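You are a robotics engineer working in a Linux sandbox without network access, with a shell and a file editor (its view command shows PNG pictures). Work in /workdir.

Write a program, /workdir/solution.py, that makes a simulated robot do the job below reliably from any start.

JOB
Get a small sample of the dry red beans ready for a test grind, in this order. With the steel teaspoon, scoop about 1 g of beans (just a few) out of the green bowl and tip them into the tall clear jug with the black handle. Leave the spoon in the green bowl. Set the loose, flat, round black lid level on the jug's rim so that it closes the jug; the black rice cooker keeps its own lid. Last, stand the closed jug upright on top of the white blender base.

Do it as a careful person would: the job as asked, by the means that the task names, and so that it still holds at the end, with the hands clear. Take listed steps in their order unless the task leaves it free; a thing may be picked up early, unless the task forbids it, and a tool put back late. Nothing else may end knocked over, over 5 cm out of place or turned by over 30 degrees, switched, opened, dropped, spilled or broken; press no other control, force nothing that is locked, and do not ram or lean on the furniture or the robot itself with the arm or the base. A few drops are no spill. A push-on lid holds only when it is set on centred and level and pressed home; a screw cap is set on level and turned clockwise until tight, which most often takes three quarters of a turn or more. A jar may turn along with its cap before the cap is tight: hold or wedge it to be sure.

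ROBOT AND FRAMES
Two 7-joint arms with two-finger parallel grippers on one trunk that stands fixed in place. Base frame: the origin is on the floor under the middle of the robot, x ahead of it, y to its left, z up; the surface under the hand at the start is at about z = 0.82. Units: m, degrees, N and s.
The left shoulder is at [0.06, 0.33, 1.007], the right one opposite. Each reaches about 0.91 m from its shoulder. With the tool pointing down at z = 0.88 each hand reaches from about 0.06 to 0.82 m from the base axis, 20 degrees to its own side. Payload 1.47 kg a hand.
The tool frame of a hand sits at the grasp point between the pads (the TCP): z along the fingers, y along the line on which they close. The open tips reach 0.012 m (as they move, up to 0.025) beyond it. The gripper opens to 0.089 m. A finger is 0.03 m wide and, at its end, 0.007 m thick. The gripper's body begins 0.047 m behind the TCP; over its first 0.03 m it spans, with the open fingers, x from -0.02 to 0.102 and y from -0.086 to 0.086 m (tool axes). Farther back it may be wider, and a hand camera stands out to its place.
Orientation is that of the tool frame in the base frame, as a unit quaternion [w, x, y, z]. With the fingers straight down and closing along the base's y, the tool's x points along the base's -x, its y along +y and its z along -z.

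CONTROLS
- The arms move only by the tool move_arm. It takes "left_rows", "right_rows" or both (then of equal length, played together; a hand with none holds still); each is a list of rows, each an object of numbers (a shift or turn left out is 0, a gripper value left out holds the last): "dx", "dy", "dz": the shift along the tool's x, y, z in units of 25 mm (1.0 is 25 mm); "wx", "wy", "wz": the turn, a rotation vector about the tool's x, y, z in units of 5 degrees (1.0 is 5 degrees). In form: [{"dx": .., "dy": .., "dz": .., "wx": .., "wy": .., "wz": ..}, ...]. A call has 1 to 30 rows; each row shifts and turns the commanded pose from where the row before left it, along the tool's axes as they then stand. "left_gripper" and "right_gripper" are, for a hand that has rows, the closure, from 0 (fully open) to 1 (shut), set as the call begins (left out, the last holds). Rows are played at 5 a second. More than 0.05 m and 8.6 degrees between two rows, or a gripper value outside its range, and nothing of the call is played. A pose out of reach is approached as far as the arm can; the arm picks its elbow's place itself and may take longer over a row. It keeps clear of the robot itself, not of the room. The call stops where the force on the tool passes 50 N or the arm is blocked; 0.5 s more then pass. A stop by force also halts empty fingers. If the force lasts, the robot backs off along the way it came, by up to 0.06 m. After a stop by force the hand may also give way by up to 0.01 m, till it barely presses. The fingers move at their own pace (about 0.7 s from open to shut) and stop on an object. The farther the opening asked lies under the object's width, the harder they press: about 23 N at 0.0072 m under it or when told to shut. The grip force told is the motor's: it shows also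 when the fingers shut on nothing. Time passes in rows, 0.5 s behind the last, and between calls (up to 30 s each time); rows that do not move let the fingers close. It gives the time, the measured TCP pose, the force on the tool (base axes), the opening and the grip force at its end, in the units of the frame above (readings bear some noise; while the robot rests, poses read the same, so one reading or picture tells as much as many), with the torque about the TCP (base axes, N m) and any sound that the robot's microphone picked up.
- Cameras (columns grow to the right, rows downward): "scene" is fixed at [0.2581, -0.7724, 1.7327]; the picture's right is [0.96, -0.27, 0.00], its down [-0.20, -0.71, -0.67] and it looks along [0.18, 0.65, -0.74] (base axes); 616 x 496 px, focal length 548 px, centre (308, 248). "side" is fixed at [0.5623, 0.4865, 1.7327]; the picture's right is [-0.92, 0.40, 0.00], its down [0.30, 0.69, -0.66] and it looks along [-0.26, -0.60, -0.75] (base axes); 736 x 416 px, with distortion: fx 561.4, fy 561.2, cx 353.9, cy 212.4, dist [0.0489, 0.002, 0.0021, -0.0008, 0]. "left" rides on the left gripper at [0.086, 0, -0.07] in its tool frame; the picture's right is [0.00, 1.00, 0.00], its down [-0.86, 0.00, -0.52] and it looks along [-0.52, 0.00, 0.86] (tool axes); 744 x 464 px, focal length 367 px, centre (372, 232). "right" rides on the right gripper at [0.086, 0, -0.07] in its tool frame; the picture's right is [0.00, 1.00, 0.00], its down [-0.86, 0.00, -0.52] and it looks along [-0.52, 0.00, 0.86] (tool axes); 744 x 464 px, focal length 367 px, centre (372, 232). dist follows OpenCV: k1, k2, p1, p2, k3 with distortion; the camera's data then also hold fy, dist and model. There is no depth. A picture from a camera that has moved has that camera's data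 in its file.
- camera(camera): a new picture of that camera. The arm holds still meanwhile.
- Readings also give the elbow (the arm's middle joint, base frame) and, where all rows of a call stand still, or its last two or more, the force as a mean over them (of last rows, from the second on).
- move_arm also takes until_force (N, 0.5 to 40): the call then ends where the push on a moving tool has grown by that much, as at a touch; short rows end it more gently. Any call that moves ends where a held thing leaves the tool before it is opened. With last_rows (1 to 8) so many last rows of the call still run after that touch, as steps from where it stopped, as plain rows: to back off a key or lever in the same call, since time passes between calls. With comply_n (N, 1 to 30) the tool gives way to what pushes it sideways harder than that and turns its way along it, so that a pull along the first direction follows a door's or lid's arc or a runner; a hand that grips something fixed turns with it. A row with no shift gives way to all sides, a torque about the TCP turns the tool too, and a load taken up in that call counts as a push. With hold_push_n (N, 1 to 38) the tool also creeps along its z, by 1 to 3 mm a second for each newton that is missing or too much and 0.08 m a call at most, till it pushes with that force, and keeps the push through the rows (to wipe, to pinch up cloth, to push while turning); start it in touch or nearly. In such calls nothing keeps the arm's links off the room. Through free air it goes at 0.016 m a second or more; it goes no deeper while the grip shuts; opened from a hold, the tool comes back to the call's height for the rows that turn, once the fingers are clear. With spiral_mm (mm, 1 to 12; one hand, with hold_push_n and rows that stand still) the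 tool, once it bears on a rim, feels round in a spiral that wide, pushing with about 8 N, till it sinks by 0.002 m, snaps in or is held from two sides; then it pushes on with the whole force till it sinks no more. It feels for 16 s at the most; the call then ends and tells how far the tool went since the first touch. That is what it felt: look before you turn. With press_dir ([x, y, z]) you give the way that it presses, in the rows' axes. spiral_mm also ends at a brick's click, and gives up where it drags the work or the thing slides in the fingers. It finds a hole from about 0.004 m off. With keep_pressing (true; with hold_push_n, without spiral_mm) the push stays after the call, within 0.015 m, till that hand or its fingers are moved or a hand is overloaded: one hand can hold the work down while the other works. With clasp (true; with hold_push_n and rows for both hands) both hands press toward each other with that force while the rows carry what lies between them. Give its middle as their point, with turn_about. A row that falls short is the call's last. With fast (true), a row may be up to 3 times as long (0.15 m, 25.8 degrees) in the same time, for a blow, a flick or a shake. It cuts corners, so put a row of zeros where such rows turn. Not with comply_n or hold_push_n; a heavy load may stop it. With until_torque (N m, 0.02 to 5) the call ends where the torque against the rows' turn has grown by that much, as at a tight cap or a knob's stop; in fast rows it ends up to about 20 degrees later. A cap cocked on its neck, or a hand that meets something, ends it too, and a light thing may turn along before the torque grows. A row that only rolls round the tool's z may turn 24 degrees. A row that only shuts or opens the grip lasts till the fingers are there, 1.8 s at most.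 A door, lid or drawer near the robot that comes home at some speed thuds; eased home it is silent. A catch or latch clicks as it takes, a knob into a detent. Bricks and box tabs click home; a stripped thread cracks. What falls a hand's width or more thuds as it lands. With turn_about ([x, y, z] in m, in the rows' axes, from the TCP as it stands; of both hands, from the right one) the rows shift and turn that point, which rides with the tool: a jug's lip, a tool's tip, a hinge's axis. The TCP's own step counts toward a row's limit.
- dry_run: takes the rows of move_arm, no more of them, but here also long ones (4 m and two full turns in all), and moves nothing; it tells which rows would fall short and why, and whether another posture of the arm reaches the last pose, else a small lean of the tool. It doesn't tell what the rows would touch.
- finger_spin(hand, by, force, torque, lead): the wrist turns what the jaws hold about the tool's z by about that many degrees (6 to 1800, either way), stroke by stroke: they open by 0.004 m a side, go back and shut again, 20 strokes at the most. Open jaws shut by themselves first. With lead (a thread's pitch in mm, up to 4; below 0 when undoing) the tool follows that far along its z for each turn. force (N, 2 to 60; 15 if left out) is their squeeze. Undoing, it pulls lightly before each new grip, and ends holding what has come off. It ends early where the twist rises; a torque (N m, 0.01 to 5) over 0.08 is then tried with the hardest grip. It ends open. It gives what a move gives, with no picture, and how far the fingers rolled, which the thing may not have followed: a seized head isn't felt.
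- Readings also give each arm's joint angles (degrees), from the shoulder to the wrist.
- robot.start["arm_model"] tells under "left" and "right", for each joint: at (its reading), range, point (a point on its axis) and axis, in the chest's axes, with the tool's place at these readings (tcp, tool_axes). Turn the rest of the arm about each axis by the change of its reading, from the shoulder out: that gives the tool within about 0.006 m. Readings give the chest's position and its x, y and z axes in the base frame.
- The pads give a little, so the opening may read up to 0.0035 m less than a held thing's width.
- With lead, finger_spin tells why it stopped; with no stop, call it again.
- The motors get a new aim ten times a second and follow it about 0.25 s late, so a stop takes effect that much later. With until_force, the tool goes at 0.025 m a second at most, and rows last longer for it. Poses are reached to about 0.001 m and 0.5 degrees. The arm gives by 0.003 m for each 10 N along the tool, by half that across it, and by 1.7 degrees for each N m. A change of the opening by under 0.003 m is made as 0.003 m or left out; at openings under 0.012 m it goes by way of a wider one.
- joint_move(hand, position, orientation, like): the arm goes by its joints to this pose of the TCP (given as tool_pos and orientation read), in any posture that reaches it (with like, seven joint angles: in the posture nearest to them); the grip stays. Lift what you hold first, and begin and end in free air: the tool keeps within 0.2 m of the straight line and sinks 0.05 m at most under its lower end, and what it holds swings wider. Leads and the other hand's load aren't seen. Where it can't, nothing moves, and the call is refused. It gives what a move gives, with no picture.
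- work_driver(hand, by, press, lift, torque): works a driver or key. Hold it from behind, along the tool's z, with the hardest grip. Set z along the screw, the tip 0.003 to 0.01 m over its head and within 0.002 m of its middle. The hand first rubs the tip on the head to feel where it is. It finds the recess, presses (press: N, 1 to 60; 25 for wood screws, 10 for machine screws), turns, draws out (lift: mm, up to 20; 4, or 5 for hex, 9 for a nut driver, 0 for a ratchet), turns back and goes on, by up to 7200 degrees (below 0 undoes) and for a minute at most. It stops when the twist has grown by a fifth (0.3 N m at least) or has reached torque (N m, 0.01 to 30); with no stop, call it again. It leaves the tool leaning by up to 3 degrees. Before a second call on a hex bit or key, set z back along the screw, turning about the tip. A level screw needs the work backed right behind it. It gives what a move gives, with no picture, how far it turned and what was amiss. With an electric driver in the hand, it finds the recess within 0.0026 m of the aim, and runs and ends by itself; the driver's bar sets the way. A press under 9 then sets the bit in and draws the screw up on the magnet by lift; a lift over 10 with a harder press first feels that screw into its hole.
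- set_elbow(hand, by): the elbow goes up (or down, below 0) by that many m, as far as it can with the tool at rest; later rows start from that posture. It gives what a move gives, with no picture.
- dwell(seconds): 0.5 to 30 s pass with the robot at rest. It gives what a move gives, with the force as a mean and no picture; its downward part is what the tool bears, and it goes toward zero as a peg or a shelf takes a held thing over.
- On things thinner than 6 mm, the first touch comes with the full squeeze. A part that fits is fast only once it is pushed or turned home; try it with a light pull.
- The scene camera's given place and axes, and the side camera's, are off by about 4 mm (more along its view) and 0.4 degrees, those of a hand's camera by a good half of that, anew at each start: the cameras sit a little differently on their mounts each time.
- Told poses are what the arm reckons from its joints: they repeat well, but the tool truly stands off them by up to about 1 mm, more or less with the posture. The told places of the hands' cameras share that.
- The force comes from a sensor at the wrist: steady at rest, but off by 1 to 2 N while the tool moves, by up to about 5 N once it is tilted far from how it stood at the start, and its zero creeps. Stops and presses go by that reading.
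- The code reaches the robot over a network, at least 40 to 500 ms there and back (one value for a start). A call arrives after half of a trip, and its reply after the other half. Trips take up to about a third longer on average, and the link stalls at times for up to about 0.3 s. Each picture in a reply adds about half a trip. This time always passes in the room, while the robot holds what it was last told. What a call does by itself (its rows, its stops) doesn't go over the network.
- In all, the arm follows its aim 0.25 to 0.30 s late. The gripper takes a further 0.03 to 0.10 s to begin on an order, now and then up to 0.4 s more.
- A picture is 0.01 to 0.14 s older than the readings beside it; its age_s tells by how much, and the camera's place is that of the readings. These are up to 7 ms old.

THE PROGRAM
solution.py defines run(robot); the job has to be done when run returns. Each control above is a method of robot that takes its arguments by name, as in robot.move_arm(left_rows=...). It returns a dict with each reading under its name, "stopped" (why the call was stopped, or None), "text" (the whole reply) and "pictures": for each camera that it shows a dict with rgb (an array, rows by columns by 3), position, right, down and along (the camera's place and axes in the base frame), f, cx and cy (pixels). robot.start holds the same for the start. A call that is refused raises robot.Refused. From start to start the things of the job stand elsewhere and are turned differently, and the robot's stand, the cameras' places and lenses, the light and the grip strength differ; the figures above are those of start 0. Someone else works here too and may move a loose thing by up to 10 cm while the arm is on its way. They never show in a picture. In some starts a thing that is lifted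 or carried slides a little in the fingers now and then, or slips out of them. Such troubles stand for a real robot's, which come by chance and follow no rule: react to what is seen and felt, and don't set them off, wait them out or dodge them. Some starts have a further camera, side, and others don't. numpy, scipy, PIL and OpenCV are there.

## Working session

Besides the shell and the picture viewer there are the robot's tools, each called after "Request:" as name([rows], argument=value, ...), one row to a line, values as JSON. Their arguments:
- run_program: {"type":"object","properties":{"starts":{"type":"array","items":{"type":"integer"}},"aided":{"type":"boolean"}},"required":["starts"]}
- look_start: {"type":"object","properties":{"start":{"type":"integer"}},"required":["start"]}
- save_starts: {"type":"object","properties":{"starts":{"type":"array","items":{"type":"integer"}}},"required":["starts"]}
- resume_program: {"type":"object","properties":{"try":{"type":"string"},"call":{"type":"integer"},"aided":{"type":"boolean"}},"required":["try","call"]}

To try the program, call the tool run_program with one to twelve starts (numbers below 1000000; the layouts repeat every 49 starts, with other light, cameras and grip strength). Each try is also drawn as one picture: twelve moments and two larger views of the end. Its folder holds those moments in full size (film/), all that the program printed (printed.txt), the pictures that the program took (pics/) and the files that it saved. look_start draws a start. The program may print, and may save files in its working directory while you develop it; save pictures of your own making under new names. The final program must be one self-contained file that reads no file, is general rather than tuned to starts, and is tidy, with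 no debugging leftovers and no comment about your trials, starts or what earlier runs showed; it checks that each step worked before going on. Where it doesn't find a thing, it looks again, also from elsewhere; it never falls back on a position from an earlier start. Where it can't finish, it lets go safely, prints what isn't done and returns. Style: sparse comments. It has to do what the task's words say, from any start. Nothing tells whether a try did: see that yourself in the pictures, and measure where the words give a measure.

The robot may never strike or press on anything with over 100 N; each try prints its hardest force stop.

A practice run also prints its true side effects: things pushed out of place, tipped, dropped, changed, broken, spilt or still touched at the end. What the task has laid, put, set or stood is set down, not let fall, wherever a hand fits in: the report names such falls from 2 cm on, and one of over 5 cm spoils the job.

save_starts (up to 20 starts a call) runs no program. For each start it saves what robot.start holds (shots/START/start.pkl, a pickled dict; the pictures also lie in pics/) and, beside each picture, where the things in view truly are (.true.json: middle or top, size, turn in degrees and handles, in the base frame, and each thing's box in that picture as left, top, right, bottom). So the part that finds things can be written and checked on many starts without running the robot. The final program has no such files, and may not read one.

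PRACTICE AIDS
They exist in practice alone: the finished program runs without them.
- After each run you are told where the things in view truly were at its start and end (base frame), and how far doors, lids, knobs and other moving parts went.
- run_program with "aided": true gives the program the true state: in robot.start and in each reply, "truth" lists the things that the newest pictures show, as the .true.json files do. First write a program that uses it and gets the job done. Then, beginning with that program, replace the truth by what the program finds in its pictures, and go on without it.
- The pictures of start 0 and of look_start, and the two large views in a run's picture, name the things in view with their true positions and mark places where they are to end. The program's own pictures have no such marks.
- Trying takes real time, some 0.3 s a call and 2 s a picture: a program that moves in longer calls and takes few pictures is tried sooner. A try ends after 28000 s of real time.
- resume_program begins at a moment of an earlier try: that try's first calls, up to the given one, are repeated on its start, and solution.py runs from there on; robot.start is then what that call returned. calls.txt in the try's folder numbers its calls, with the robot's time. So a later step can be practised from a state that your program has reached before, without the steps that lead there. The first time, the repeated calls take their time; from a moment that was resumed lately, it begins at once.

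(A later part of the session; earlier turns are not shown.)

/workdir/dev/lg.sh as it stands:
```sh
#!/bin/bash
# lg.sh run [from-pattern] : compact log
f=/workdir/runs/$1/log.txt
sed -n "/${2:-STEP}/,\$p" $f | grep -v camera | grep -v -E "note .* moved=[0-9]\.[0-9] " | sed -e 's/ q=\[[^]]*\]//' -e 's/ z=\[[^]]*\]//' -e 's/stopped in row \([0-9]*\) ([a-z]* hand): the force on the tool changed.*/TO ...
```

```bash
cd /workdir && cat > dev/ev.sh <<'E'
#!/bin/bash
# ev.sh runprefix... : events only
for d in "$@"; do for r in /workdir/runs/$d*; do echo "== $(basename $r)"; awk '/^  \[/{n=$1} /TROUBLE|COUNT|missing|refused|seat|push|STEP/{printf "%s %s\n",n,$0} /note/{match($0,/moved=[0-9.]+/); if (substr($0,RSTART+6,RLENGTH-6)+0>12) print n,$0}' $r/log.txt | sed -e 's/   */ /g' -e 's/ in jug / j/' -e 's/COUNT /C/' -e 's/STEP \([a-z]*\) [a-z ]* \([0-9]\)/S:\1\2/' -e 's/, /,/g' -e 's/ f=.* moved/ moved/' -e 's/stopped in row [0-9]* ([a-z]* hand): //' -e 's/did not get where it should//' | cut -c1-110 | tr '\n' ';' | cut -c1-${W:-1500}; echo; done; done
E
chmod +x dev/ev.sh; dev/ev.sh 017
```

```text
== 017_start0
 S:finding0;[4] S:tipping0;[16] TROUBLE the spoon is not between the fingers;[16] S:tipping1;[18] note spoon [0.2639,-0.0086] 119 moved=67.3 err=[-0.1,-0.6],0.4;[37] refused [ 39. 29. 38. 62. -18. 118. -1.];[54] C[1,1] j0;[62] C[1,1] j0;[72] C[0,0] j1;[88] C[1,1] j1;[96] C[1,1] j1;[106] C[0,0] j2;[122] C[2,2] j2;[130] C[2,2] j2;[140] C[0,0] j4;[143] S:leaving0;[160] S:closing0;[193] seat [-0.6 0.2 0.5];[197] S:standing0;[242] push -0.1;[245] S:moving0;

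== 017_start3
 S:finding0;[4] S:tipping0;[16] TROUBLE the spoon is not between the fingers;[16] S:tipping1;[18] note spoon [0.2538,0.1044] -169 moved=58.7 err=[0.8,-0.6],1.6;[39] TROUBLE the left hand  (the held thing left the tool; the commanded pose is now the measured one);[39] S:tipping2;[62] TROUBLE the left hand  (the held thing left the tool; the commanded pose is now the measured one);[62] S:tipping3;[66] note spoon [0.2772,0.1104] -178 moved=15.6 err=[-0.8,1.4],-1.1;[97] TROUBLE the spoon is not in the fingers as it should be;[97] S:tipping4;[122] TROUBLE cannot find the spoon;[122] S:tipping5;[146] TROUBLE cannot find the spoon;[146] S:tipping6;[170] TROUBLE cannot find the spoon;[170] S:tipping7;[192] note lid [0.3004,-0.1505] 0 moved=47.8 err=[40.4,23.5];[195] note lid [0.2543,-0.1699] 0 moved=50.0 err=[-5.7,4.1];[195] TROUBLE cannot find the spoon;[195] S:tipping8;[217] TROUBLE cannot find the spoon;

== 017_start4
 S:finding0;[4] S:tipping0;[55] TROUBLE the spoon is not between the fingers;[55] S:tipping1;[57] note spoon [0.4592,0.0323] -155 moved=90.0 err=[0.2,-0.7],-0.2;[130] C[1,1] j0;[138] C[1,1] j0;[148] C[0,0] j1;[164] C[0,0] j1;[181] C[0,0] j1;[182] refused [ 5. -35. 18. 123. 10. 91. -70.];[185] note bowl [0.3734,-0.1487] 0 moved=62.9 err=[0.4,-0.7];[186] TROUBLE the bowl has moved;[186] S:tipping1;[203] C[0,0] j1;[206] note bowl [0.373,-0.088] 0 moved=60.1 err=[1.0,-0.0];[207] TROUBLE the bowl has moved;[207] S:tipping1;[224] C[0,0] j1;[227] note bowl [0.3437,-0.0345] 0 moved=60.8 err=[0.7,-0.5];[228] TROUBLE the bowl has moved;[228] S:tipping1;[245] C[0,0] j1;[248] note bowl [0.3416,0.0066] 0 moved=40.8 err=[0.6,-0.4];[249] TROUBLE the bowl has moved;[249] S:tipping1;[266] C[0,0] j1;[269] note bowl [0.3248,0.0443] 0 moved=41.2 err=[0.8,-0.7];[270]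 TROUBLE the bowl has moved;[270] S:tipping1;[287] C[0,0] j1;[304] C[2,2] j1;[312] C[2,2] j1;[322] C[0,0] j3;[338] C[1,1] j3;[346] C[1,1] j3;[350] TROUBLE the right hand  (the held thing left the tool; the commanded pose is now the measured one);[350] S:tipping1;[353] note spoon [0.1595,-0.634] 84 moved=797.4 err=[-269.5,-767.0],90.5;[353] S:leaving0;[366] TROUBLE the spoon is not between the fingers;[366] S:leaving1;[380] TROUBLE the spoon is not between the fingers;[380] S:leaving2;[394] TROUBLE the spoon is not between the fingers;[394] S:leaving3;[399] missing spoon 1.0;[402] missing spoon 0.92;[408] TROUBLE the spoon is not betwe

== 017_start5
 S:finding0;[4] S:tipping0;[41] C[2,2] j0;[49] C[2,2] j0;[59] C[2,2] j2;[63] C[2,2] j0;[71] C[2,2] j0;[81] C[0,0] j2;[97] C[2,2] j2;[105] C[2,2] j2;[115] C[0,0] j4;[118] S:leaving0;[136] S:closing0;[169] seat [ 0.3 -0.3 -0.8];[173] S:standing0;[182] note red [0.3285,0.4621] -123 moved=14.4;[224] push 0.2;[227] S:moving0;

== 017_start6
 S:finding0;[4] S:tipping0;[16] TROUBLE the spoon is not between the fingers;[16] S:tipping1;[18] note spoon [0.2854,0.0749] -3 moved=71.3 err=[0.4,-3.1],-2.6;[53] C[2,2] j0;[61] C[2,2] j0;[71] C[0,0] j2;[87] C[1,1] j2;[95] C[1,1] j2;[105] C[0,0] j3;[121] C[0,0] j3;[138] C[0,0] j3;[156] C[1,1] j3;[164] C[1,1] j3;[174] C[0,0] j4;[177] S:leaving0;[194] S:closing0;[227] seat [ 1. -1. 0.7];[231] S:standing0;[280] push 0.1;[283] S:moving0;

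== 017_start7
 S:finding0;[4] S:tipping0;[27] note red [0.3457,0.5257] 99 moved=68.0;[41] C[0,0] j0;[59] C[0,0] j0;[76] C[1,1] j0;[85] C[1,1] j0;[95] C[0,0] j1;[112] C[1,1] j1;[123] C[2,1,1] j1;[133] C[0,0] j2;[149] C[2,2] j2;[158] C[2,2] j2;[168] C[0,0] j4;[171] S:leaving0;[188] S:closing0;[198] note lid [0.5646,-0.218] 0 moved=57.1 err=[5.6,2.0];[199] TROUBLE the lid has moved;[199] S:closing1;[206] note lid [0.5952,-0.215] 0 moved=30.7 err=[2.2,3.0];[207] TROUBLE the lid has moved;[207] S:closing2;[248] seat [2. 1.2 6.4];[249] TROUBLE the lid does not sink into the jug's mouth;[249] S:closing3;[304] seat [-0.5 -0.1 7.2];[305] TROUBLE the lid does not sink into the jug's mouth;[305] S:closing4;[328] seat [-0.4 -0.3 4.6];[332] S:standing0;[338] note red [0.3259,0.59] 21 moved=67.3;[381] push 0.2;[384] S:moving0;

== 017_start8
 S:finding0;[4] S:tipping0;[38] C[1,1] j0;[46] C[1,1] j0;[56] C[0,0] j1;[72] C[1,1] j1;[80] C[1,1] j1;[90] C[0,0] j2;[106] C[1,1] j2;[108] note bowl [0.4227,-0.1626] 0 moved=35.8 err=[0.7,-0.6];[114] C[1,1] j2;[124] C[0,0] j3;[142] C[4,5,5] j3;[165] C[2,2] j3;[167] note bowl [0.4361,-0.1587] 0 moved=17.9 err=[1.1,0.3];[188] C[4,4] j3;[190] note bowl [0.453,-0.1684] 0 moved=18.6 err=[1.0,0.6];[211] C[0,0] j3;[214] note bowl [0.4797,-0.1701] 0 moved=25.7 err=[1.7,-0.1];[215] TROUBLE the bowl has moved;[215] S:tipping1;[232] C[0,0] j3;[235] note bowl [0.4997,-0.1814] 0 moved=24.0 err=[1.7,-0.4];[236] TROUBLE the bowl has moved;[236] S:tipping1;[253] C[1,1] j3;[261] C[1,1] j3;[271] C[0,0] j4;[274] S:leaving0;[290] note bowl [0.5211,-0.1957] 0 moved=22.2 err=[1.1,0.3];[291] S:closing0;[306] TROUBLE the right hand  (the held thing left the tool; the commanded pose is now the measured one);[306] S:closing1;[326] TROUBLE the right hand  (the held thing left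 the tool; the commanded pose is now the measured one);[326] S:closing2;[362] seat [0.2 0.1 0. ];[366] S:standing0;[374] note red [0.3293,0.4854] -75 moved=21.3;[418] push 0.1;[420] note closed jug [0.6925,-0.0777] -175 moved=16.7 err=[0.6,1.1],-0.0;[421] TROUBLE the jug stands off the middle of the base;[421] S:standing1;[467] push -0.1;[470] S:moving0;

== 017_start9
 S:finding0;[4] S:tipping0;[38] C[1,1] j0;[46] C[1,1] j0;[56] C[0,0] j1;[73] C[1,1] j1;[81] C[1,1] j1;[91] C[0,0] j2;[99] TROUBLE the left arm did not take the posture asked;[99] S:tipping1;[108] TROUBLE the left arm did not take the posture asked;[108] S:tipping2;[117] TROUBLE the left arm did not take the posture asked;[117] S:tipping3;[161] TROUBLE the left arm did not take the posture asked;[161] S:tipping4;[170] TROUBLE the left arm did not take the posture asked;[170] S:tipping5;[179] TROUBLE the left arm did not take the posture asked;[179] S:tipping6;[180] TROUBLE no clear way to put the spoon down;[180] S:tipping7;[189] TROUBLE the left arm did not take the posture asked;[189] S:tipping8;[198] TROUBLE the left arm did not take the posture asked;
```

```bash
cd /workdir && grep -E "held spoon|note bowl|best (take|scoop)|COUNT" runs/017_start8/log.txt | sed -e 's/ s=[0-9.]*//' -e 's/, /,/g' -e 's/ at=\[[^]]*\]//' -e 's/ doubt=[0-9.]*//' | grep -v "moved=[0-2]\.[0-9] " | cut -c1-170 | head -50; sed -n '/\[9[2-9]\]/,/\[106\]/p' runs/017_start8/log.txt | grep -v -E "camera|note" | cut -c1-200
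```

```text
   note bowl [0.3927,-0.1459] 0 f=1.00 moved=-1.0 err=[2.7,-0.9]
   best scoop and tip the beans (0,(0,35,85)) 0.7
   best take the spoon for scooping ('left',25,15) 0.7
   held spoon f=0.79 shift=[-0.6,-1.2,1.1] turn=[-1.9,1.8,-1.0] ypr=[83.4,1.7,-1.8] true=[0.244,0.148,0.827] 84.0 tilt=0 z=[0.82,0.834]
   held spoon f=1.00 shift=[0.5,-0.5,0.5] turn=[0.8,-1.2,-0.1] ypr=[83.5,0.4,-0.9] true=[0.242,0.132,1.068] 84.0 tilt=0 z=[1.061,1.075]
   best scoop and tip the beans (0,(0,35,85)) 0.7
   note bowl [0.3899,-0.1431] 0 f=1.00 moved=3.9 err=[-0.1,1.9]
   held spoon f=0.88 shift=[-0.0,0.7,0.6] turn=[1.3,-1.6,0.2] ypr=[0.2,44.6,1.4] true=[0.33,-0.143,0.951] 1.0 tilt=46 z=[0.896,1.006]
   COUNT [1,1] in jug 0
   COUNT [1,1] in jug 0
   COUNT [0,0] in jug 1
   best scoop and tip the beans (0,(0,35,85)) 0.4
   held spoon f=0.84 shift=[-6.8,0.9,2.7] turn=[1.2,8.9,-0.1] ypr=[-0.0,54.9,1.1] true=[0.325,-0.144,0.956] 1.0 tilt=51 z=[0.897,1.015]
   COUNT [1,1] in jug 1
   COUNT [1,1] in jug 1
   COUNT [0,0] in jug 2
   best scoop and tip the beans (-30,(-30,35,85)) 0.55
   held spoon f=0.97 shift=[-8.6,0.2,3.6] turn=[-3.3,18.2,0.7] ypr=[-29.6,63.9,-2.6] true=[0.328,-0.108,0.957] -30.0 tilt=50 z=[0.898,1.015]
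   COUNT [1,1] in jug 2
   note bowl [0.4227,-0.1626] 0 f=0.88 moved=35.8 err=[0.7,-0.6]
   COUNT [1,1] in jug 2
   COUNT [0,0] in jug 3
   best scoop and tip the beans (-30,(-30,35,85)) 0.4
   held spoon f=0.31 shift=[2.5,0.1,-0.2] turn=[0.4,-3.3,-0.4] ypr=[-30.7,42.6,-0.1] true=[0.364,-0.127,0.953] -29.0 tilt=66 z=[0.886,1.02]
   COUNT [4,5,5] in jug 3
   note bowl [0.4184,-0.1589] 0 f=1.00 moved=4.2 err=[0.4,0.1]
   best scoop and tip the beans (0,(0,35,85)) 0.53
   held spoon f=0.30 shift=[-1.3,0.3,0.9] turn=[-1.2,2.4,0.0] ypr=[-0.2,48.1,-1.3] true=[0.348,-0.159,0.956] 0.0 tilt=60 z=[0.892,1.021]
   COUNT [2,2] in jug 3
   note bowl [0.4361,-0.1587] 0 f=0.98 moved=17.9 err=[1.1,0.3]
   best scoop and tip the beans (-30,(-30,35,85)) 0.36
   held spoon f=0.29 shift=[0.8,0.2,0.1] turn=[-0.2,-3.2,0.4] ypr=[-29.3,42.8,0.4] true=[0.374,-0.124,0.955] -30.0 tilt=57 z=[0.893,1.018]
   COUNT [4,4] in jug 3
   note bowl [0.453,-0.1684] 0 f=1.00 moved=18.6 err=[1.0,0.6]
   best scoop and tip the beans (0,(0,35,85)) 0.46
   held spoon f=0.24 shift=[0.0,0.3,0.6] turn=[-0.3,0.2,0.0] ypr=[-0.2,46.3,-0.3] true=[0.381,-0.168,0.958] 0.0 tilt=63 z=[0.892,1.024]
   COUNT [0,0] in jug 3
   best scoop and tip the beans (-30,(-30,35,85)) 0.37
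   note bowl [0.4797,-0.1701] 0 f=1.00 moved=25.7 err=[1.7,-0.1]
   best scoop and tip the beans (-30,(-30,35,85)) 0.24
   held spoon f=0.13 shift=[0.2,0.1,0.3] turn=[-0.2,-0.7,0.1] ypr=[-30.0,45.4,-0.1] true=[0.415,-0.134,0.957] -30.0 tilt=61 z=[0.892,1.021]
   COUNT [0,0] in jug 3
   best scoop and tip the beans (0,(0,35,85)) 0.38
   note bowl [0.4997,-0.1814] 0 f=1.00 moved=24.0 err=[1.7,-0.4]
   best scoop and tip the beans (-30,(-30,35,85)) -0.37
   held spoon f=0.11 shift=[-0.1,0.6,0.5] turn=[0.1,-0.5,-0.1] ypr=[-30.1,45.7,0.0] true=[0.436,-0.146,0.957] -30.0 tilt=62 z=[0.892,1.022]
   COUNT [1,1] in jug 3
   COUNT [1,1] in jug 3
   COUNT [0,0] in jug 4
   note bowl [0.5029,-0.183] 0 f=0.95 moved=4.1 err=[0.9,0.0]
  [94] 159.6 move_ l n=8 {'until_force': 4} p=[0.3462, -0.1183, 1.0392] z=[-0.21, 0.1, -0.97] w=0.0054/26.9 F=[0.0, 0.2, 0.1] T=[-0.04, 0.0, 0.01] q=[59, 22, -6, 75, 8, 95, 24]  
  [97] 164.0 move_ l n=8 {'until_force': 4} p=[0.3473, -0.1186, 0.9692] z=[-0.2, 0.1, -0.97] w=0.0054/26.7 F=[-0.4, 0.3, -0.1] T=[-0.03, -0.06, 0.0] q=[59, 22, -5, 87, 8, 83, 23]  
   held spoon f=0.97 s=0.35 shift=[-8.6, 0.2, 3.6] turn=[-3.3, 18.2, 0.7] at=[0.3319, -0.1092, 0.9531] ypr=[-29.6, 63.9, -2.6] true=[0.328, -0.108, 0.957] -30.0 tilt=50 z=[0.898, 1.015]
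  [100] 166.5 move_ l n=4  p=[0.3432, -0.1176, 0.9062] z=[0.1, -0.04, -0.99] w=0.0054/26.4 F=[-0.3, 0.0, 1.7] T=[0.03, 0.07, 0.0] q=[64, 12, -5, 114, -3, 49, 30]  
  [101] 172.5 move_ l n=26  p=[0.3644, -0.1298, 0.9197] z=[0.68, -0.37, -0.63] w=0.0054/26.6 F=[-0.1, -0.1, -0.9] T=[-0.02, -0.07, 0.01] q=[84, 5, -25, 131, -94, 22, 114]  
  [102] 175.8 move_ l n=13  p=[0.359, -0.1263, 0.9411] z=[0.75, -0.42, -0.52] w=0.0054/26.6 F=[0.1, -0.1, -0.6] T=[-0.01, -0.02, -0.01] q=[91, 1, -29, 134, -108, 29, 128]  
  [103] 177.1 dwell l n=0 {'seconds': 0.6} p=[0.359, -0.1261, 0.9406] z=[0.75, -0.42, -0.52] w=0.0054/26.4 F=[0.12, -0.09, -0.72] T=[-0.01, -0.04, -0.01] q=[91, 1, -29, 134, -108, 29, 128]  
  [105] 178.7 dwell l n=0 {'seconds': 0.6} p=[0.359, -0.1261, 0.9406] z=[0.75, -0.42, -0.52] w=0.0054/27.1 F=[0.13, -0.08, -0.71] T=[0.0, -0.02, -0.01] q=[91, 1, -29, 134, -108, 29, 128]  
```

```bash
cd /workdir && dev/lg.sh 017_start3 '\[28\]' 175 | head -62 | grep -v "^note"
```

```text
[29] 82.5 l n=7 {uf: 4} p=[0.2585,0.1064,0.8538] w=0.02/0.1 F=[0.0,-0.3,-0.1] T=[0.03,0.0,0.0]  
centring [ 0.93 -0.65  1.2 ] 0.77
[31] 83.9 l n=1  p=[0.2583,0.1052,0.8528] w=0.02/0.1 F=[-0.3,0.2,-0.2] T=[-0.02,-0.03,0.01]  
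centring [0.83 0.84 0.15] 0.72
[33] 85.3 l n=1  p=[0.2565,0.1057,0.8527] w=0.02/0.0 F=[-0.2,0.1,-0.1] T=[-0.01,-0.02,0.01]  
centring [-0.49  0.02 -0.14] 0.74
[35] 87.3 l n=6 {uf: 3} p=[0.2568,0.1053,0.8482] w=0.02/0.0 F=[-0.4,0.2,0.4] T=[-0.02,-0.02,0.02]  TOUCH 4
[36] 88.4 l n=1 {'left_gripper': 1.0} p=[0.2569,0.1053,0.8482] w=0.0069/20.4 F=[-0.17,0.14,-0.04] T=[-0.03,-0.02,0.02]  
held spoon f=0.91 s=0.42 shift=[-0.6,-1.2,0.6] turn=[-4.4,3.1,-0.8] at=[0.2521,0.1062,0.8204] ypr=[-171.5,3.1,-4.5] true=[0.253,0.104,0.827] -173.0 tilt=13
[38] 90.2 l n=3  p=[0.2567,0.1056,0.8596] w=0.0069/20.3 F=[-0.2,0.1,-0.5] T=[-0.02,-0.02,0.0]  
[39] 91.6 l n=11  p=[0.2578,0.1063,0.9408] w=0.0/15.7 F=[-0.2,-0.2,0.0] T=[0.03,-0.01,-0.01]  stopped in row 5 (left hand): the held thing left the tool; the commanded pose is
TROUBLE the left hand did not get where it should (stopped in row 5 (left hand): the held thing left the tool; the commanded pose is now the measured one)
STEP tipping the beans into the jug 2
[40] 93.0 dwell l n=0 {'seconds': 0.6} p=[0.2579,0.1063,0.9406] w=0.0/16.9 F=[-0.28,0.02,-0.36] T=[0.01,-0.02,-0.01]  
[41] 94.1 l n=1 {'left_gripper': 0.7303370786516854} p=[0.2578,0.1063,0.9406] w=0.0239/0.0 F=[-0.29,-0.03,-0.41] T=[0.0,-0.01,0.0]  
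[42] 101.0 l n=11 {uf: 8} p=[0.2575,0.1068,1.0909] w=0.0239/0.1 F=[-0.4,0.1,-0.3] T=[0.0,-0.05,0.01]  
best scoop and tip the beans (30,(30,35,85)) 0.32
best take the spoon for scooping ('left',18,0) 0.49
[44] 110.9 l n=1 {'left_gripper': 0.7752808988764045} p=[0.2575,0.1069,1.0907] w=0.02/0.0 F=[-0.28,0.01,-0.17] T=[0.0,-0.02,0.0]  
[45] 111.9 l n=1  p=[0.2688,0.1113,1.0901] w=0.02/0.1 F=[-0.3,0.0,-0.1] T=[0.0,-0.05,0.0]  
[48] 117.2 l n=10 {uf: 4} p=[0.2679,0.1112,0.9986] w=0.02/0.0 F=[-0.6,0.1,-0.1] T=[0.01,-0.07,0.0]  
[51] 122.2 l n=9 {uf: 4} p=[0.2685,0.1111,0.9179] w=0.02/0.1 F=[-0.3,0.0,0.1] T=[0.0,-0.05,0.01]  
[54] 126.4 l n=7 {uf: 4} p=[0.2671,0.1117,0.8536] w=0.02/0.1 F=[-0.2,0.0,-0.1] T=[0.0,-0.03,0.01]  
centring [-0.03 -0.81  0.82] 0.99
[56] 127.8 l n=1  p=[0.2667,0.1104,0.8529] w=0.02/0.0 F=[-0.3,-0.2,0.1] T=[0.04,-0.04,0.0]  
centring [-0.1  -0.   -0.18] 0.96
[58] 129.8 l n=6 {uf: 3} p=[0.267,0.1109,0.8481] w=0.02/0.2 F=[0.0,0.2,0.6] T=[0.04,-0.04,0.0]  TOUCH 4
[59] 130.9 l n=1 {'left_gripper': 1.0} p=[0.2669,0.1109,0.848] w=0.0069/20.2 F=[-0.3,-0.04,0.05] T=[0.03,-0.04,-0.01]  
held spoon f=0.98 s=0.40 shift=[-0.4,-0.0,0.7] turn=[0.7,-0.3,0.2] at=[0.2616,0.1107,0.82] ypr=[-176.6,-0.4,0.6] true=[0.263,0.11,0.827] -177.0 tilt=5
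[61] 132.7 l n=3  p=[0.2666,0.1111,0.86] w=0.0069/20.0 F=[-0.4,-0.2,-0.5] T=[0.02,-0.05,-0.01]  
[62] 134.4 l n=11  p=[0.2669,0.1104,0.9458] w=0.0/17.1 F=[-0.2,-0.2,-0.5] T=[0.02,0.0,-0.01]  stopped in row 5 (left hand): the held thing left the tool; the commanded pose is
TROUBLE the left hand did not get where it should (stopped in row 5 (left hand): the held thing left the tool; the commanded pose is now the measured one)
STEP tipping the beans into the jug 3
[63] 135.7 dwell l n=0 {'seconds': 0.6} p=[0.2669,0.1103,0.9457] w=0.0/17.0 F=[-0.26,0.13,-0.15] T=[-0.02,-0.02,0.0]  
[64] 137.1 l n=1 {'left_gripper': 0.7303370786516854} p=[0.2669,0.1103,0.9457] w=0.0239/0.1 F=[-0.27,0.14,-0.13] T=[-0.01,-0.03,0.0]  
[65] 143.7 l n=11 {uf: 8} p=[0.267,0.1103,1.0893] w=0.0239/0.1 F=[-0.4,0.1,-0.1] T=[-0.01,-0.04,0.0]  
best scoop and tip the beans (120,(90,72,0)) 0.31
best take the spoon for scooping ('left',12,0) 0.41
[67] 152.7 l n=1 {'left_gripper': 0.7752808988764045} p=[0.2671,0.1103,1.0892] w=0.02/0.0 F=[-0.45,0.12,-0.08] T=[-0.01,-0.04,0.0]  
[68] 153.7 l n=1  p=[0.2801,0.1106,1.0908] w=0.02/0.1 F=[-0.7,0.2,0.0] T=[-0.03,-0.1,0.01]  
[71] 159.1 l n=10 {uf: 4} p=[0.2808,0.1105,0.997] w=0.02/0.2 F=[-0.4,0.2,0.2] T=[-0.02,-0.07,0.01]  
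[74] 164.0 l n=8 {uf: 4} p=[0.2809,0.1107,0.9183] w=0.02/0.0 F=[-0.6,0.2,0.1] T=[-0.03,-0.09,0.01]  
[77] 168.2 l n=7 {uf: 4} p=[0.2801,0.1109,0.8524] w=0.02/0.0 F=[-0.4,0.0,0.2] T=[0.0,-0.06,0.0]  
centring [ 0.59 -0.04  0.53] 0.9
[79] 170.4 l n=6 {uf: 3} p=[0.2798,0.1108,0.847] w=0.02/0.0 F=[-0.2,0.4,0.6] T=[-0.02,-0.04,0.01]  TOUCH 4
[80] 171.6 l n=1 {'left_gripper': 1.0} p=[0.2798,0.1107,0.847] w=0.0069/20.0 F=[-0.17,0.08,0.11] T=[-0.01,-0.06,0.0]  
held spoon f=0.98 s=0.43 shift=[-0.1,1.0,0.6] turn=[4.8,0.7,1.6] at=[0.2762,0.1094,0.82] ypr=[-175.9,0.6,4.7] true=[0.278,0.109,0.827] -175.0 tilt=18
[82] 173.4 l n=3  p=[0.2803,0.1103,0.859] w=0.0069/20.1 F=[-0.5,0.0,-0.4] T=[0.0,-0.07,-0.01]  
[83] 176.3 l n=11  p=[0.2791,0.1114,1.0898] w=0.0069/20.7 F=[-0.3,0.0,-0.5] T=[0.01,-0.04,0.0]  
held spoon f=0.96 s=0.42 shift=[-0.7,0.6,1.3] turn=[4.3,1.6,0.2] at=[0.2761,0.1094,1.0636] ypr=[-175.4,1.9,9.3] true=[0.277,0.11,1.071] -175.0 tilt=19
best scoop and tip the beans (90,(90,72,0)) 0.48
[85] 183.0 joint l n=0  p=[0.386,-0.0136,1.1062] w=0.0069/20.3 F=[-0.4,0.1,-0.3] T=[-0.01,-0.05,0.03] like_err=1  
[88] 187.7 l n=7 {uf: 4} p=[0.3856,-0.0134,1.0356] w=0.0069/20.1 F=[-0.3,0.2,-0.2] T=[-0.01,-0.04,0.02]  
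[91] 192.2 l n=7 {uf: 4} p=[0.3858,-0.0138,0.9664] w=0.0069/20.2 F=[-0.3,0.2,-0.1] T=[-0.01,-0.04,0.02]  
held spoon f=0.98 s=0.42 shift=[-0.4,1.3,1.0] turn=[4.7,1.5,0.2] at=[0.3869,-0.0298,0.9455] ypr=[90.8,47.5,5.5] true=[0.389,-0.026,0.952] 92.0 tilt=46
[94] 194.9 l n=4  p=[0.3829,-0.0146,0.906] w=0.0069/19.5 F=[-0.3,0.1,-0.1] T=[0.0,-0.05,0.01]  
[95] 200.8 l n=26  p=[0.3842,0.0064,0.9248] w=0.0032/17.8 F=[0.1,-0.1,0.0] T=[0.01,0.02,0.0]  
[96] 204.2 l n=13  p=[0.3827,0.0002,0.9429] w=0.0032/17.3 F=[-0.1,0.0,-0.1] T=[0.0,-0.01,-0.01]  
```

```bash
cd /workdir && dev/lg.sh 017_start8 '\[301\]' 200 | head -34 | grep -v "^note" | sed 's/the commanded pose.*//'; echo; grep -E "held spoon|best (take)|\[3(4[89]|5[01])\]" runs/017_start4/log.txt | sed -e 's/ s=[0-9.]*//' -e 's/, /,/g' -e 's/ at=\[[^]]*\]//' -e 's/ doubt=[0-9.]*//' -e 's/ z=\[[^]]*\]//' -e 's/ true=\[[^]]*\]//' | cut -c1-150; grep -o " w=0.00[0-9]*" runs/017_start4/log.txt | uniq -c | tr '\n' ' '
```

```text
[303] 524.7 r n=6 {uf: 4} p=[0.4141,-0.3319,0.868] w=0.0748/0.1 F=[0.1,1.0,0.2] T=[-0.15,0.01,0.0]  
[304] 526.6 r n=1 {'right_gripper': 1.0} p=[0.4137,-0.332,0.8684] w=0.052/27.5 F=[-0.12,1.21,0.54] T=[-0.21,-0.02,0.0]  
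held lid f=0.94 s=0.80 shift=[0.3,0.2,0.9] turn=[-0.2,-0.7,-0.0] at=[0.4139,-0.3316,0.8205] ypr=[0.0,-0.7,-0.1] true=[0.412,-0.332,0.839] 122.0 tilt=0
[306] 528.5 r n=4  p=[0.4134,-0.3313,0.8885] w=0.0/17.4 F=[-0.1,0.9,0.2] T=[-0.16,-0.01,-0.01]  stopped in row 4 (right hand): the held thing left the tool; 
TROUBLE the right hand did not get where it should (stopped in row 4 (right hand): the held thing left the tool; 
STEP closing the jug 1
[307] 529.8 dwell r n=0 {'seconds': 0.6} p=[0.4137,-0.3313,0.8885] w=0.0/16.8 F=[-0.05,1.1,0.32] T=[-0.17,-0.01,-0.01]  
[308] 531.4 r n=1 {'right_gripper': 0.1573033707865168} p=[0.4137,-0.3313,0.8885] w=0.0751/0.1 F=[-0.04,1.11,0.32] T=[-0.15,-0.01,0.0]  
[309] 540.3 r n=15 {uf: 8} p=[0.4143,-0.3311,1.0903] w=0.0751/0.1 F=[-0.3,1.2,0.3] T=[-0.17,-0.03,0.0]  
best take the lid ('right',180,0,0) 0.7
[312] 542.1 r n=1 {'right_gripper': 0.1573033707865168} p=[0.4142,-0.3311,1.0901] w=0.0751/0.0 F=[-0.18,1.14,0.44] T=[-0.18,-0.03,0.0]  
[313] 543.2 r n=1  p=[0.4142,-0.3311,1.09] w=0.0751/0.0 F=[-0.1,1.0,0.4] T=[-0.16,-0.01,0.0]  
[316] 548.4 r n=10 {uf: 4} p=[0.4137,-0.3311,0.9978] w=0.0751/0.2 F=[-0.2,1.3,0.6] T=[-0.2,-0.03,-0.01]  
[319] 553.0 r n=8 {uf: 4} p=[0.4142,-0.3319,0.9175] w=0.0751/0.0 F=[-0.1,0.9,0.4] T=[-0.13,-0.02,0.0]  
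[322] 556.6 r n=5 {uf: 4} p=[0.4154,-0.3317,0.8688] w=0.0751/0.1 F=[-0.2,1.0,0.4] T=[-0.16,-0.03,0.0]  
[323] 558.5 r n=1 {'right_gripper': 1.0} p=[0.4154,-0.3318,0.8689] w=0.052/28.0 F=[-0.14,1.06,0.56] T=[-0.17,-0.03,0.0]  
held lid f=0.96 s=0.80 shift=[0.3,0.9,1.4] turn=[0.1,-0.5,-0.0] at=[0.4145,-0.3313,0.8206] ypr=[0.0,-0.5,0.2] true=[0.412,-0.332,0.839] 124.0 tilt=0
[325] 560.3 r n=4  p=[0.4156,-0.3316,0.8884] w=0.052/27.8 F=[-0.2,1.0,-0.3] T=[-0.16,-0.03,-0.01]  
[326] 561.7 r n=9  p=[0.416,-0.3316,0.9842] w=0.0/18.1 F=[0.0,1.1,0.7] T=[-0.17,-0.01,0.0]  stopped in row 4 (right hand): the held thing left the tool; 
TROUBLE the right hand did not get where it should (stopped in row 4 (right hand): the held thing left the tool; 
STEP closing the jug 2
[327] 563.0 dwell r n=0 {'seconds': 0.6} p=[0.416,-0.3318,0.9838] w=0.0/18.2 F=[-0.13,1.05,0.39] T=[-0.17,-0.02,0.0]  
[328] 564.5 r n=1 {'right_gripper': 0.1573033707865168} p=[0.416,-0.3318,0.9838] w=0.0751/0.1 F=[-0.15,1.05,0.39] T=[-0.14,-0.03,0.0]  
[329] 569.6 r n=8 {uf: 8} p=[0.4155,-0.3313,1.0904] w=0.0751/0.0 F=[-0.1,1.1,0.6] T=[-0.17,-0.01,0.0]  
best take the lid ('right',225,0,0) 0.64
[332] 571.5 r n=1 {'right_gripper': 0.1573033707865168} p=[0.4155,-0.3312,1.0903] w=0.0751/0.2 F=[-0.09,1.06,0.48] T=[-0.16,-0.01,-0.01]  
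[333] 573.5 r n=6  p=[0.414,-0.3281,1.0896] w=0.0751/0.0 F=[-0.1,0.8,0.5] T=[-0.13,-0.01,-0.01]  
[336] 578.7 r n=10 {uf: 4} p=[0.4136,-0.3271,0.9977] w=0.0751/0.1 F=[0.3,1.0,0.5] T=[-0.16,0.03,-0.01]  
[339] 583.4 r n=8 {uf: 4} p=[0.4133,-0.327,0.9176] w=0.0751/0.1 F=[0.0,1.1,0.6] T=[-0.17,0.01,0.0]  
[342] 586.8 r n=5 {uf: 4} p=[0.414,-0.3272,0.8687] w=0.0751/0.1 F=[-0.1,1.1,0.5] T=[-0.17,-0.01,0.0]  
[343] 588.7 r n=1 {'right_gripper': 1.0} p=[0.414,-0.327,0.8687] w=0.0517/27.4 F=[-0.1,1.13,0.65] T=[-0.17,-0.02,0.0]  
held lid f=1.00 s=0.83 shift=[0.6,0.2,1.4] turn=[0.2,-0.7,0.0] at=[0.4137,-0.3275,0.821] ypr=[0.1,-0.6,0.3] true=[0.412,-0.329,0.839] 127.0 tilt=0
[345] 590.6 r n=4  p=[0.414,-0.3269,0.8887] w=0.0517/27.3 F=[-0.4,1.3,-0.6] T=[-0.18,-0.05,-0.01]  
[346] 593.1 r n=9  p=[0.4143,-0.3281,1.113] w=0.0513/27.4 F=[-0.3,1.2,-0.2] T=[-0.19,-0.05,-0.01]  

   held spoon f=1.00 shift=[-0.5,-0.3,0.5] turn=[-0.6,-2.2,-0.1] ypr=[-101.7,-2.2,-0.6] -102.0 tilt=0
   held spoon f=1.00 shift=[-0.4,-0.1,0.4] turn=[0.0,-0.8,-0.1] ypr=[-102.2,-3.0,-0.7] -103.0 tilt=2
   best take the spoon for scooping ('left',25,15) 0.7
   held spoon f=1.00 shift=[-0.2,-0.5,0.4] turn=[-2.3,-0.8,0.3] ypr=[-154.7,-0.8,-2.3] -155.0 tilt=1
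   held spoon f=1.00 shift=[-0.3,0.3,0.4] turn=[-0.5,0.5,-0.1] ypr=[-154.8,-0.3,-2.9] -155.0 tilt=2
   best take the spoon for scooping ('right',25,15) 0.65
   held spoon f=0.98 shift=[-0.1,0.1,0.1] turn=[0.6,-1.0,-0.2] ypr=[159.9,-0.9,0.6] 160.0 tilt=4
   held spoon f=1.00 shift=[-1.6,0.0,0.4] turn=[-0.0,1.6,-0.2] ypr=[160.2,0.6,0.4] 160.0 tilt=3
   held spoon f=0.76 shift=[0.0,-0.2,1.3] turn=[-0.0,1.9,-0.0] ypr=[-30.1,47.6,0.3] -30.0 tilt=47
   held spoon f=0.98 shift=[-4.3,0.4,1.0] turn=[0.7,2.2,-0.1] ypr=[-60.3,48.1,0.3] -60.0 tilt=48
   held spoon f=0.83 shift=[-5.3,-0.5,2.8] turn=[-2.0,16.7,0.0] ypr=[-30.5,62.7,-1.9] -30.0 tilt=49
   held spoon f=1.00 shift=[-6.1,-0.1,1.5] turn=[0.1,10.5,-0.1] ypr=[90.2,56.4,0.3] 90.0 tilt=38
   held spoon f=0.89 shift=[-1.3,-0.0,-0.1] turn=[-0.5,-0.1,-0.1] ypr=[119.5,45.4,-1.0] 120.0 tilt=28
   held spoon f=0.86 shift=[-1.6,-0.3,-0.3] turn=[0.2,-1.1,0.0] ypr=[90.0,44.9,0.1] 90.0 tilt=28
   held spoon f=0.97 shift=[-2.0,-0.1,-0.7] turn=[-0.4,-2.2,0.1] ypr=[119.8,44.0,-0.2] 120.0 tilt=30
   held spoon f=0.97 shift=[-2.4,-0.3,0.1] turn=[0.5,2.8,-0.0] ypr=[30.1,48.4,0.5] 30.0 tilt=34
   held spoon f=0.26 shift=[1.8,0.1,-0.4] turn=[0.4,-2.8,-0.1] ypr=[90.1,43.5,0.7] 91.0 tilt=55
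   held spoon f=0.24 shift=[-0.9,0.0,-0.5] turn=[0.1,0.2,-0.1] ypr=[119.8,45.9,-0.5] 121.0 tilt=50
  [348] camera left
  [349] 597.8 move_ r n=7  p=[0.4595,0.0924,1.0812] w=0.0052/26.0 F=[-0.8,-0.5,-0.2] T=[0.07,-0.1,-0.09] q=[36,17,-3,83,36,82,-92]  
  [350] 600.8 move_ r n=11  p=[0.4395,0.1262,1.0836] w=0.0/19.1 F=[-0.8,-0.2,0.0] T=[0.03,-0.11,0.03] q=[60,37,-7,46,-11,104,-67] ['heard: thud'] stop
  [351] 602.0 dwell r n=0 {'seconds': 0.6} p=[0.4394,0.1262,1.0837] w=0.0/19.8 F=[-0.69,-0.22,0.06] T=[0.02,-0.07,0.02] q=[60,37,-7,46,-11,104,-67]  
   best take the spoon for scooping ('right',25,15) 0.65
   best take the spoon for scooping ('right',25,15) 0.65
   best take the spoon for scooping ('right',25,15) 0.63
   best take the spoon for scooping ('right',25,15) 0.62
   best take the spoon for scooping ('right',25,0) 0.55
   best take the spoon for scooping ('right',25,0) 0.55
   best take the spoon for scooping ('right',25,15) 0.63
   best take the spoon for scooping ('right',25,0) 0.44
   best take the spoon for scooping ('right',25,15) 0.62
     14  w=0.0065       2  w=0.006       8  w=0.0057       2  w=0.0068      24  w=0.0065      14  w=0.006      55  w=0.0057      32  w=0.0052 
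```

```bash
cd /workdir && for s in 0 5 6 7 9; do echo "== $s"; grep -E "held spoon" runs/017_start$s/log.txt | sed -e 's/ s=[0-9.]*//' -e 's/, /,/g' -e 's/ at=\[[^]]*\]//' -e 's/ z=\[[^]]*\]//' -e 's/ true=\[[^]]*\]//' -e 's/ *held spoon //' | cut -c1-150;  grep -o " w=0.00[0-9]*/[0-9][0-9]" runs/017_start$s/log.txt | cut -d/ -f1 | uniq -c | tr -s ' ' | tr '\n' ' '; echo; done; dev/lg.sh 017_start9 '\[91\]' 200 | head -12 | grep -v "^note"; grep -m9 -A0 "like_err" runs/017_start9/log.txt | sed 's/.*q=/q=/' | tail -5
```

```text
== 0
f=1.00 shift=[-0.4,0.2,0.3] turn=[-2.0,-1.4,-0.3] ypr=[119.4,-1.4,-2.0] 119.0 tilt=1
f=1.00 shift=[-0.0,1.0,-0.0] turn=[-0.5,-0.4,-0.1] ypr=[119.4,-1.6,-2.5] 119.0 tilt=1
f=0.81 shift=[-0.9,-0.0,0.2] turn=[-0.2,0.4,0.1] ypr=[0.8,46.5,0.4] 1.0 tilt=48
f=0.94 shift=[-0.5,0.2,0.3] turn=[2.2,-1.1,0.2] ypr=[-29.7,44.8,2.4] -30.0 tilt=47
f=0.79 shift=[-0.8,-0.5,0.5] turn=[0.3,-0.5,0.0] ypr=[0.6,45.5,1.0] 0.0 tilt=47
f=0.79 shift=[-1.2,-0.1,0.1] turn=[-0.0,0.4,0.0] ypr=[0.5,46.7,0.3] 0.0 tilt=48
 64 w=0.0067 
== 5
f=0.98 shift=[-0.4,-0.4,0.4] turn=[-1.7,1.0,-0.2] ypr=[-72.3,0.9,-1.6] -73.0 tilt=0
f=0.80 shift=[-0.6,0.0,1.0] turn=[0.8,1.7,0.4] ypr=[-71.7,2.4,-1.4] -72.0 tilt=3
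f=0.80 shift=[-0.8,-0.4,1.5] turn=[-0.0,4.5,0.0] ypr=[-30.0,50.5,0.1] -30.0 tilt=49
f=0.98 shift=[-1.6,-0.0,0.3] turn=[0.5,1.4,0.3] ypr=[120.1,47.6,0.4] 119.0 tilt=44
f=1.00 shift=[-1.2,-0.0,0.1] turn=[0.2,1.8,0.2] ypr=[120.5,47.7,0.2] 120.0 tilt=44
 5 w=0.0069  53 w=0.0063 
== 6
f=0.91 shift=[-0.5,1.2,0.6] turn=[4.9,0.4,1.3] ypr=[0.5,0.4,4.9] 1.0 tilt=16
f=1.00 shift=[-0.3,0.9,0.3] turn=[3.7,-0.5,0.4] ypr=[1.4,-0.5,8.7] 1.0 tilt=16
f=0.98 shift=[-0.2,0.7,0.6] turn=[1.3,0.3,0.0] ypr=[-0.3,46.1,1.2] 0.0 tilt=47
f=0.98 shift=[-0.4,0.7,0.5] turn=[2.1,-0.5,0.1] ypr=[29.9,45.6,2.5] 30.0 tilt=46
f=0.96 shift=[-0.6,-0.2,0.3] turn=[1.1,-0.6,0.1] ypr=[119.9,45.4,1.0] 120.0 tilt=46
f=0.96 shift=[-1.0,0.0,0.4] turn=[0.3,-0.5,0.2] ypr=[150.3,45.6,0.8] 150.0 tilt=47
f=0.98 shift=[-1.1,0.2,0.2] turn=[1.2,-0.2,0.2] ypr=[-179.9,45.7,1.4] 180.0 tilt=47
f=0.98 shift=[-0.6,-0.5,0.3] turn=[0.6,0.7,0.1] ypr=[150.3,46.3,0.8] 150.0 tilt=47
 83 w=0.0068 
== 7
f=0.78 shift=[-0.0,-0.5,0.7] turn=[0.3,-0.4,0.0] ypr=[179.0,-0.5,0.4] 179.0 tilt=0
f=0.98 shift=[-0.2,-0.6,0.7] turn=[0.5,0.5,0.3] ypr=[179.3,-0.3,0.7] 179.0 tilt=3
f=1.00 shift=[-3.3,-1.0,1.6] turn=[-1.0,9.4,-0.4] ypr=[-120.8,55.3,-1.7] -121.0 tilt=56
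f=1.00 shift=[-0.7,-0.7,0.6] turn=[-0.1,0.7,0.0] ypr=[-150.5,46.8,-0.7] -151.0 tilt=46
f=0.77 shift=[-3.3,-0.8,0.9] turn=[0.2,0.3,-0.1] ypr=[179.6,46.1,-0.0] 180.0 tilt=47
f=1.00 shift=[-1.6,-0.9,0.6] turn=[-0.3,1.6,0.1] ypr=[-120.1,47.7,-0.2] -120.0 tilt=49
f=0.60 shift=[-0.4,0.1,0.2] turn=[-0.0,1.3,-0.0] ypr=[-29.9,47.3,-0.4] -30.0 tilt=47
f=0.60 shift=[-1.5,0.2,0.8] turn=[-0.1,2.4,0.1] ypr=[-29.5,48.5,0.2] -30.0 tilt=48
 3 w=0.0068  85 w=0.0065 
== 9
f=0.94 shift=[-0.3,-0.9,0.4] turn=[-1.9,0.3,0.1] ypr=[72.5,0.2,-1.8] 72.0 tilt=1
f=1.00 shift=[-0.6,-0.7,0.7] turn=[-1.6,0.1,-0.0] ypr=[72.5,-0.2,-2.9] 72.0 tilt=1
f=0.96 shift=[0.1,0.0,1.1] turn=[-0.7,0.4,0.1] ypr=[0.1,46.2,-0.6] 0.0 tilt=46
f=0.96 shift=[-2.4,-0.1,1.4] turn=[-0.8,3.3,0.5] ypr=[30.4,49.0,-0.5] 30.0 tilt=48
f=1.00 shift=[-0.3,0.0,0.5] turn=[-0.9,-0.1,-0.1] ypr=[-30.3,-0.1,-0.9] -30.0 tilt=0
f=1.00 shift=[-0.4,0.1,0.8] turn=[-1.0,-0.4,0.1] ypr=[-30.8,-0.5,-1.9] -31.0 tilt=0
 67 w=0.0067  9 w=0.0064  50 w=0.0067  1 w=0.0064 
COUNT [0,0] in jug 2
best scoop and tip the beans (-30,(-30,35,85)) 0.6
[92] 145.6 joint l n=0  p=[0.3888,-0.035,1.111] w=0.0067/27.1 F=[-0.1,-0.2,-0.2] T=[0.02,-0.01,-0.01] like_err=4  
[93] 146.7 joint l n=0  p=[0.3888,-0.0349,1.111] w=0.0067/27.8 F=[0.2,-0.3,-0.3] T=[0.03,0.04,0.0] like_err=4  
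[94] 147.9 joint l n=0  p=[0.3888,-0.0349,1.111] w=0.0067/27.2 F=[0.2,0.0,-0.2] T=[-0.01,0.03,0.0] like_err=4  
[95] 149.0 joint l n=0  p=[0.3888,-0.0349,1.111] w=0.0067/27.6 F=[0.3,-0.3,-0.2] T=[0.03,0.04,-0.01] like_err=4  
[96] 150.1 joint l n=0  p=[0.3888,-0.0349,1.111] w=0.0067/27.6 F=[0.1,-0.3,-0.2] T=[0.03,0.02,-0.01] like_err=4  
[97] 151.2 joint l n=0  p=[0.3888,-0.0349,1.111] w=0.0067/27.5 F=[0.2,-0.2,-0.2] T=[0.02,0.03,0.0] like_err=4  
[98] 152.3 joint l n=0  p=[0.3888,-0.0349,1.111] w=0.0067/27.6 F=[0.3,-0.1,-0.2] T=[0.0,0.04,0.0] like_err=4  
[99] 153.5 joint l n=0  p=[0.3888,-0.0349,1.111] w=0.0067/27.8 F=[0.1,-0.3,-0.4] T=[0.03,0.03,0.0] like_err=4  
TROUBLE the left arm did not take the posture asked
STEP tipping the beans into the jug 1
--
q=[10, 34, 63, 61, -23, 117, 32] like_err=4  
q=[10, 34, 63, 61, -23, 117, 32] like_err=4  
q=[10, 34, 63, 61, -23, 117, 32] like_err=4  
q=[10, 34, 63, 61, -23, 117, 32] like_err=4  
```

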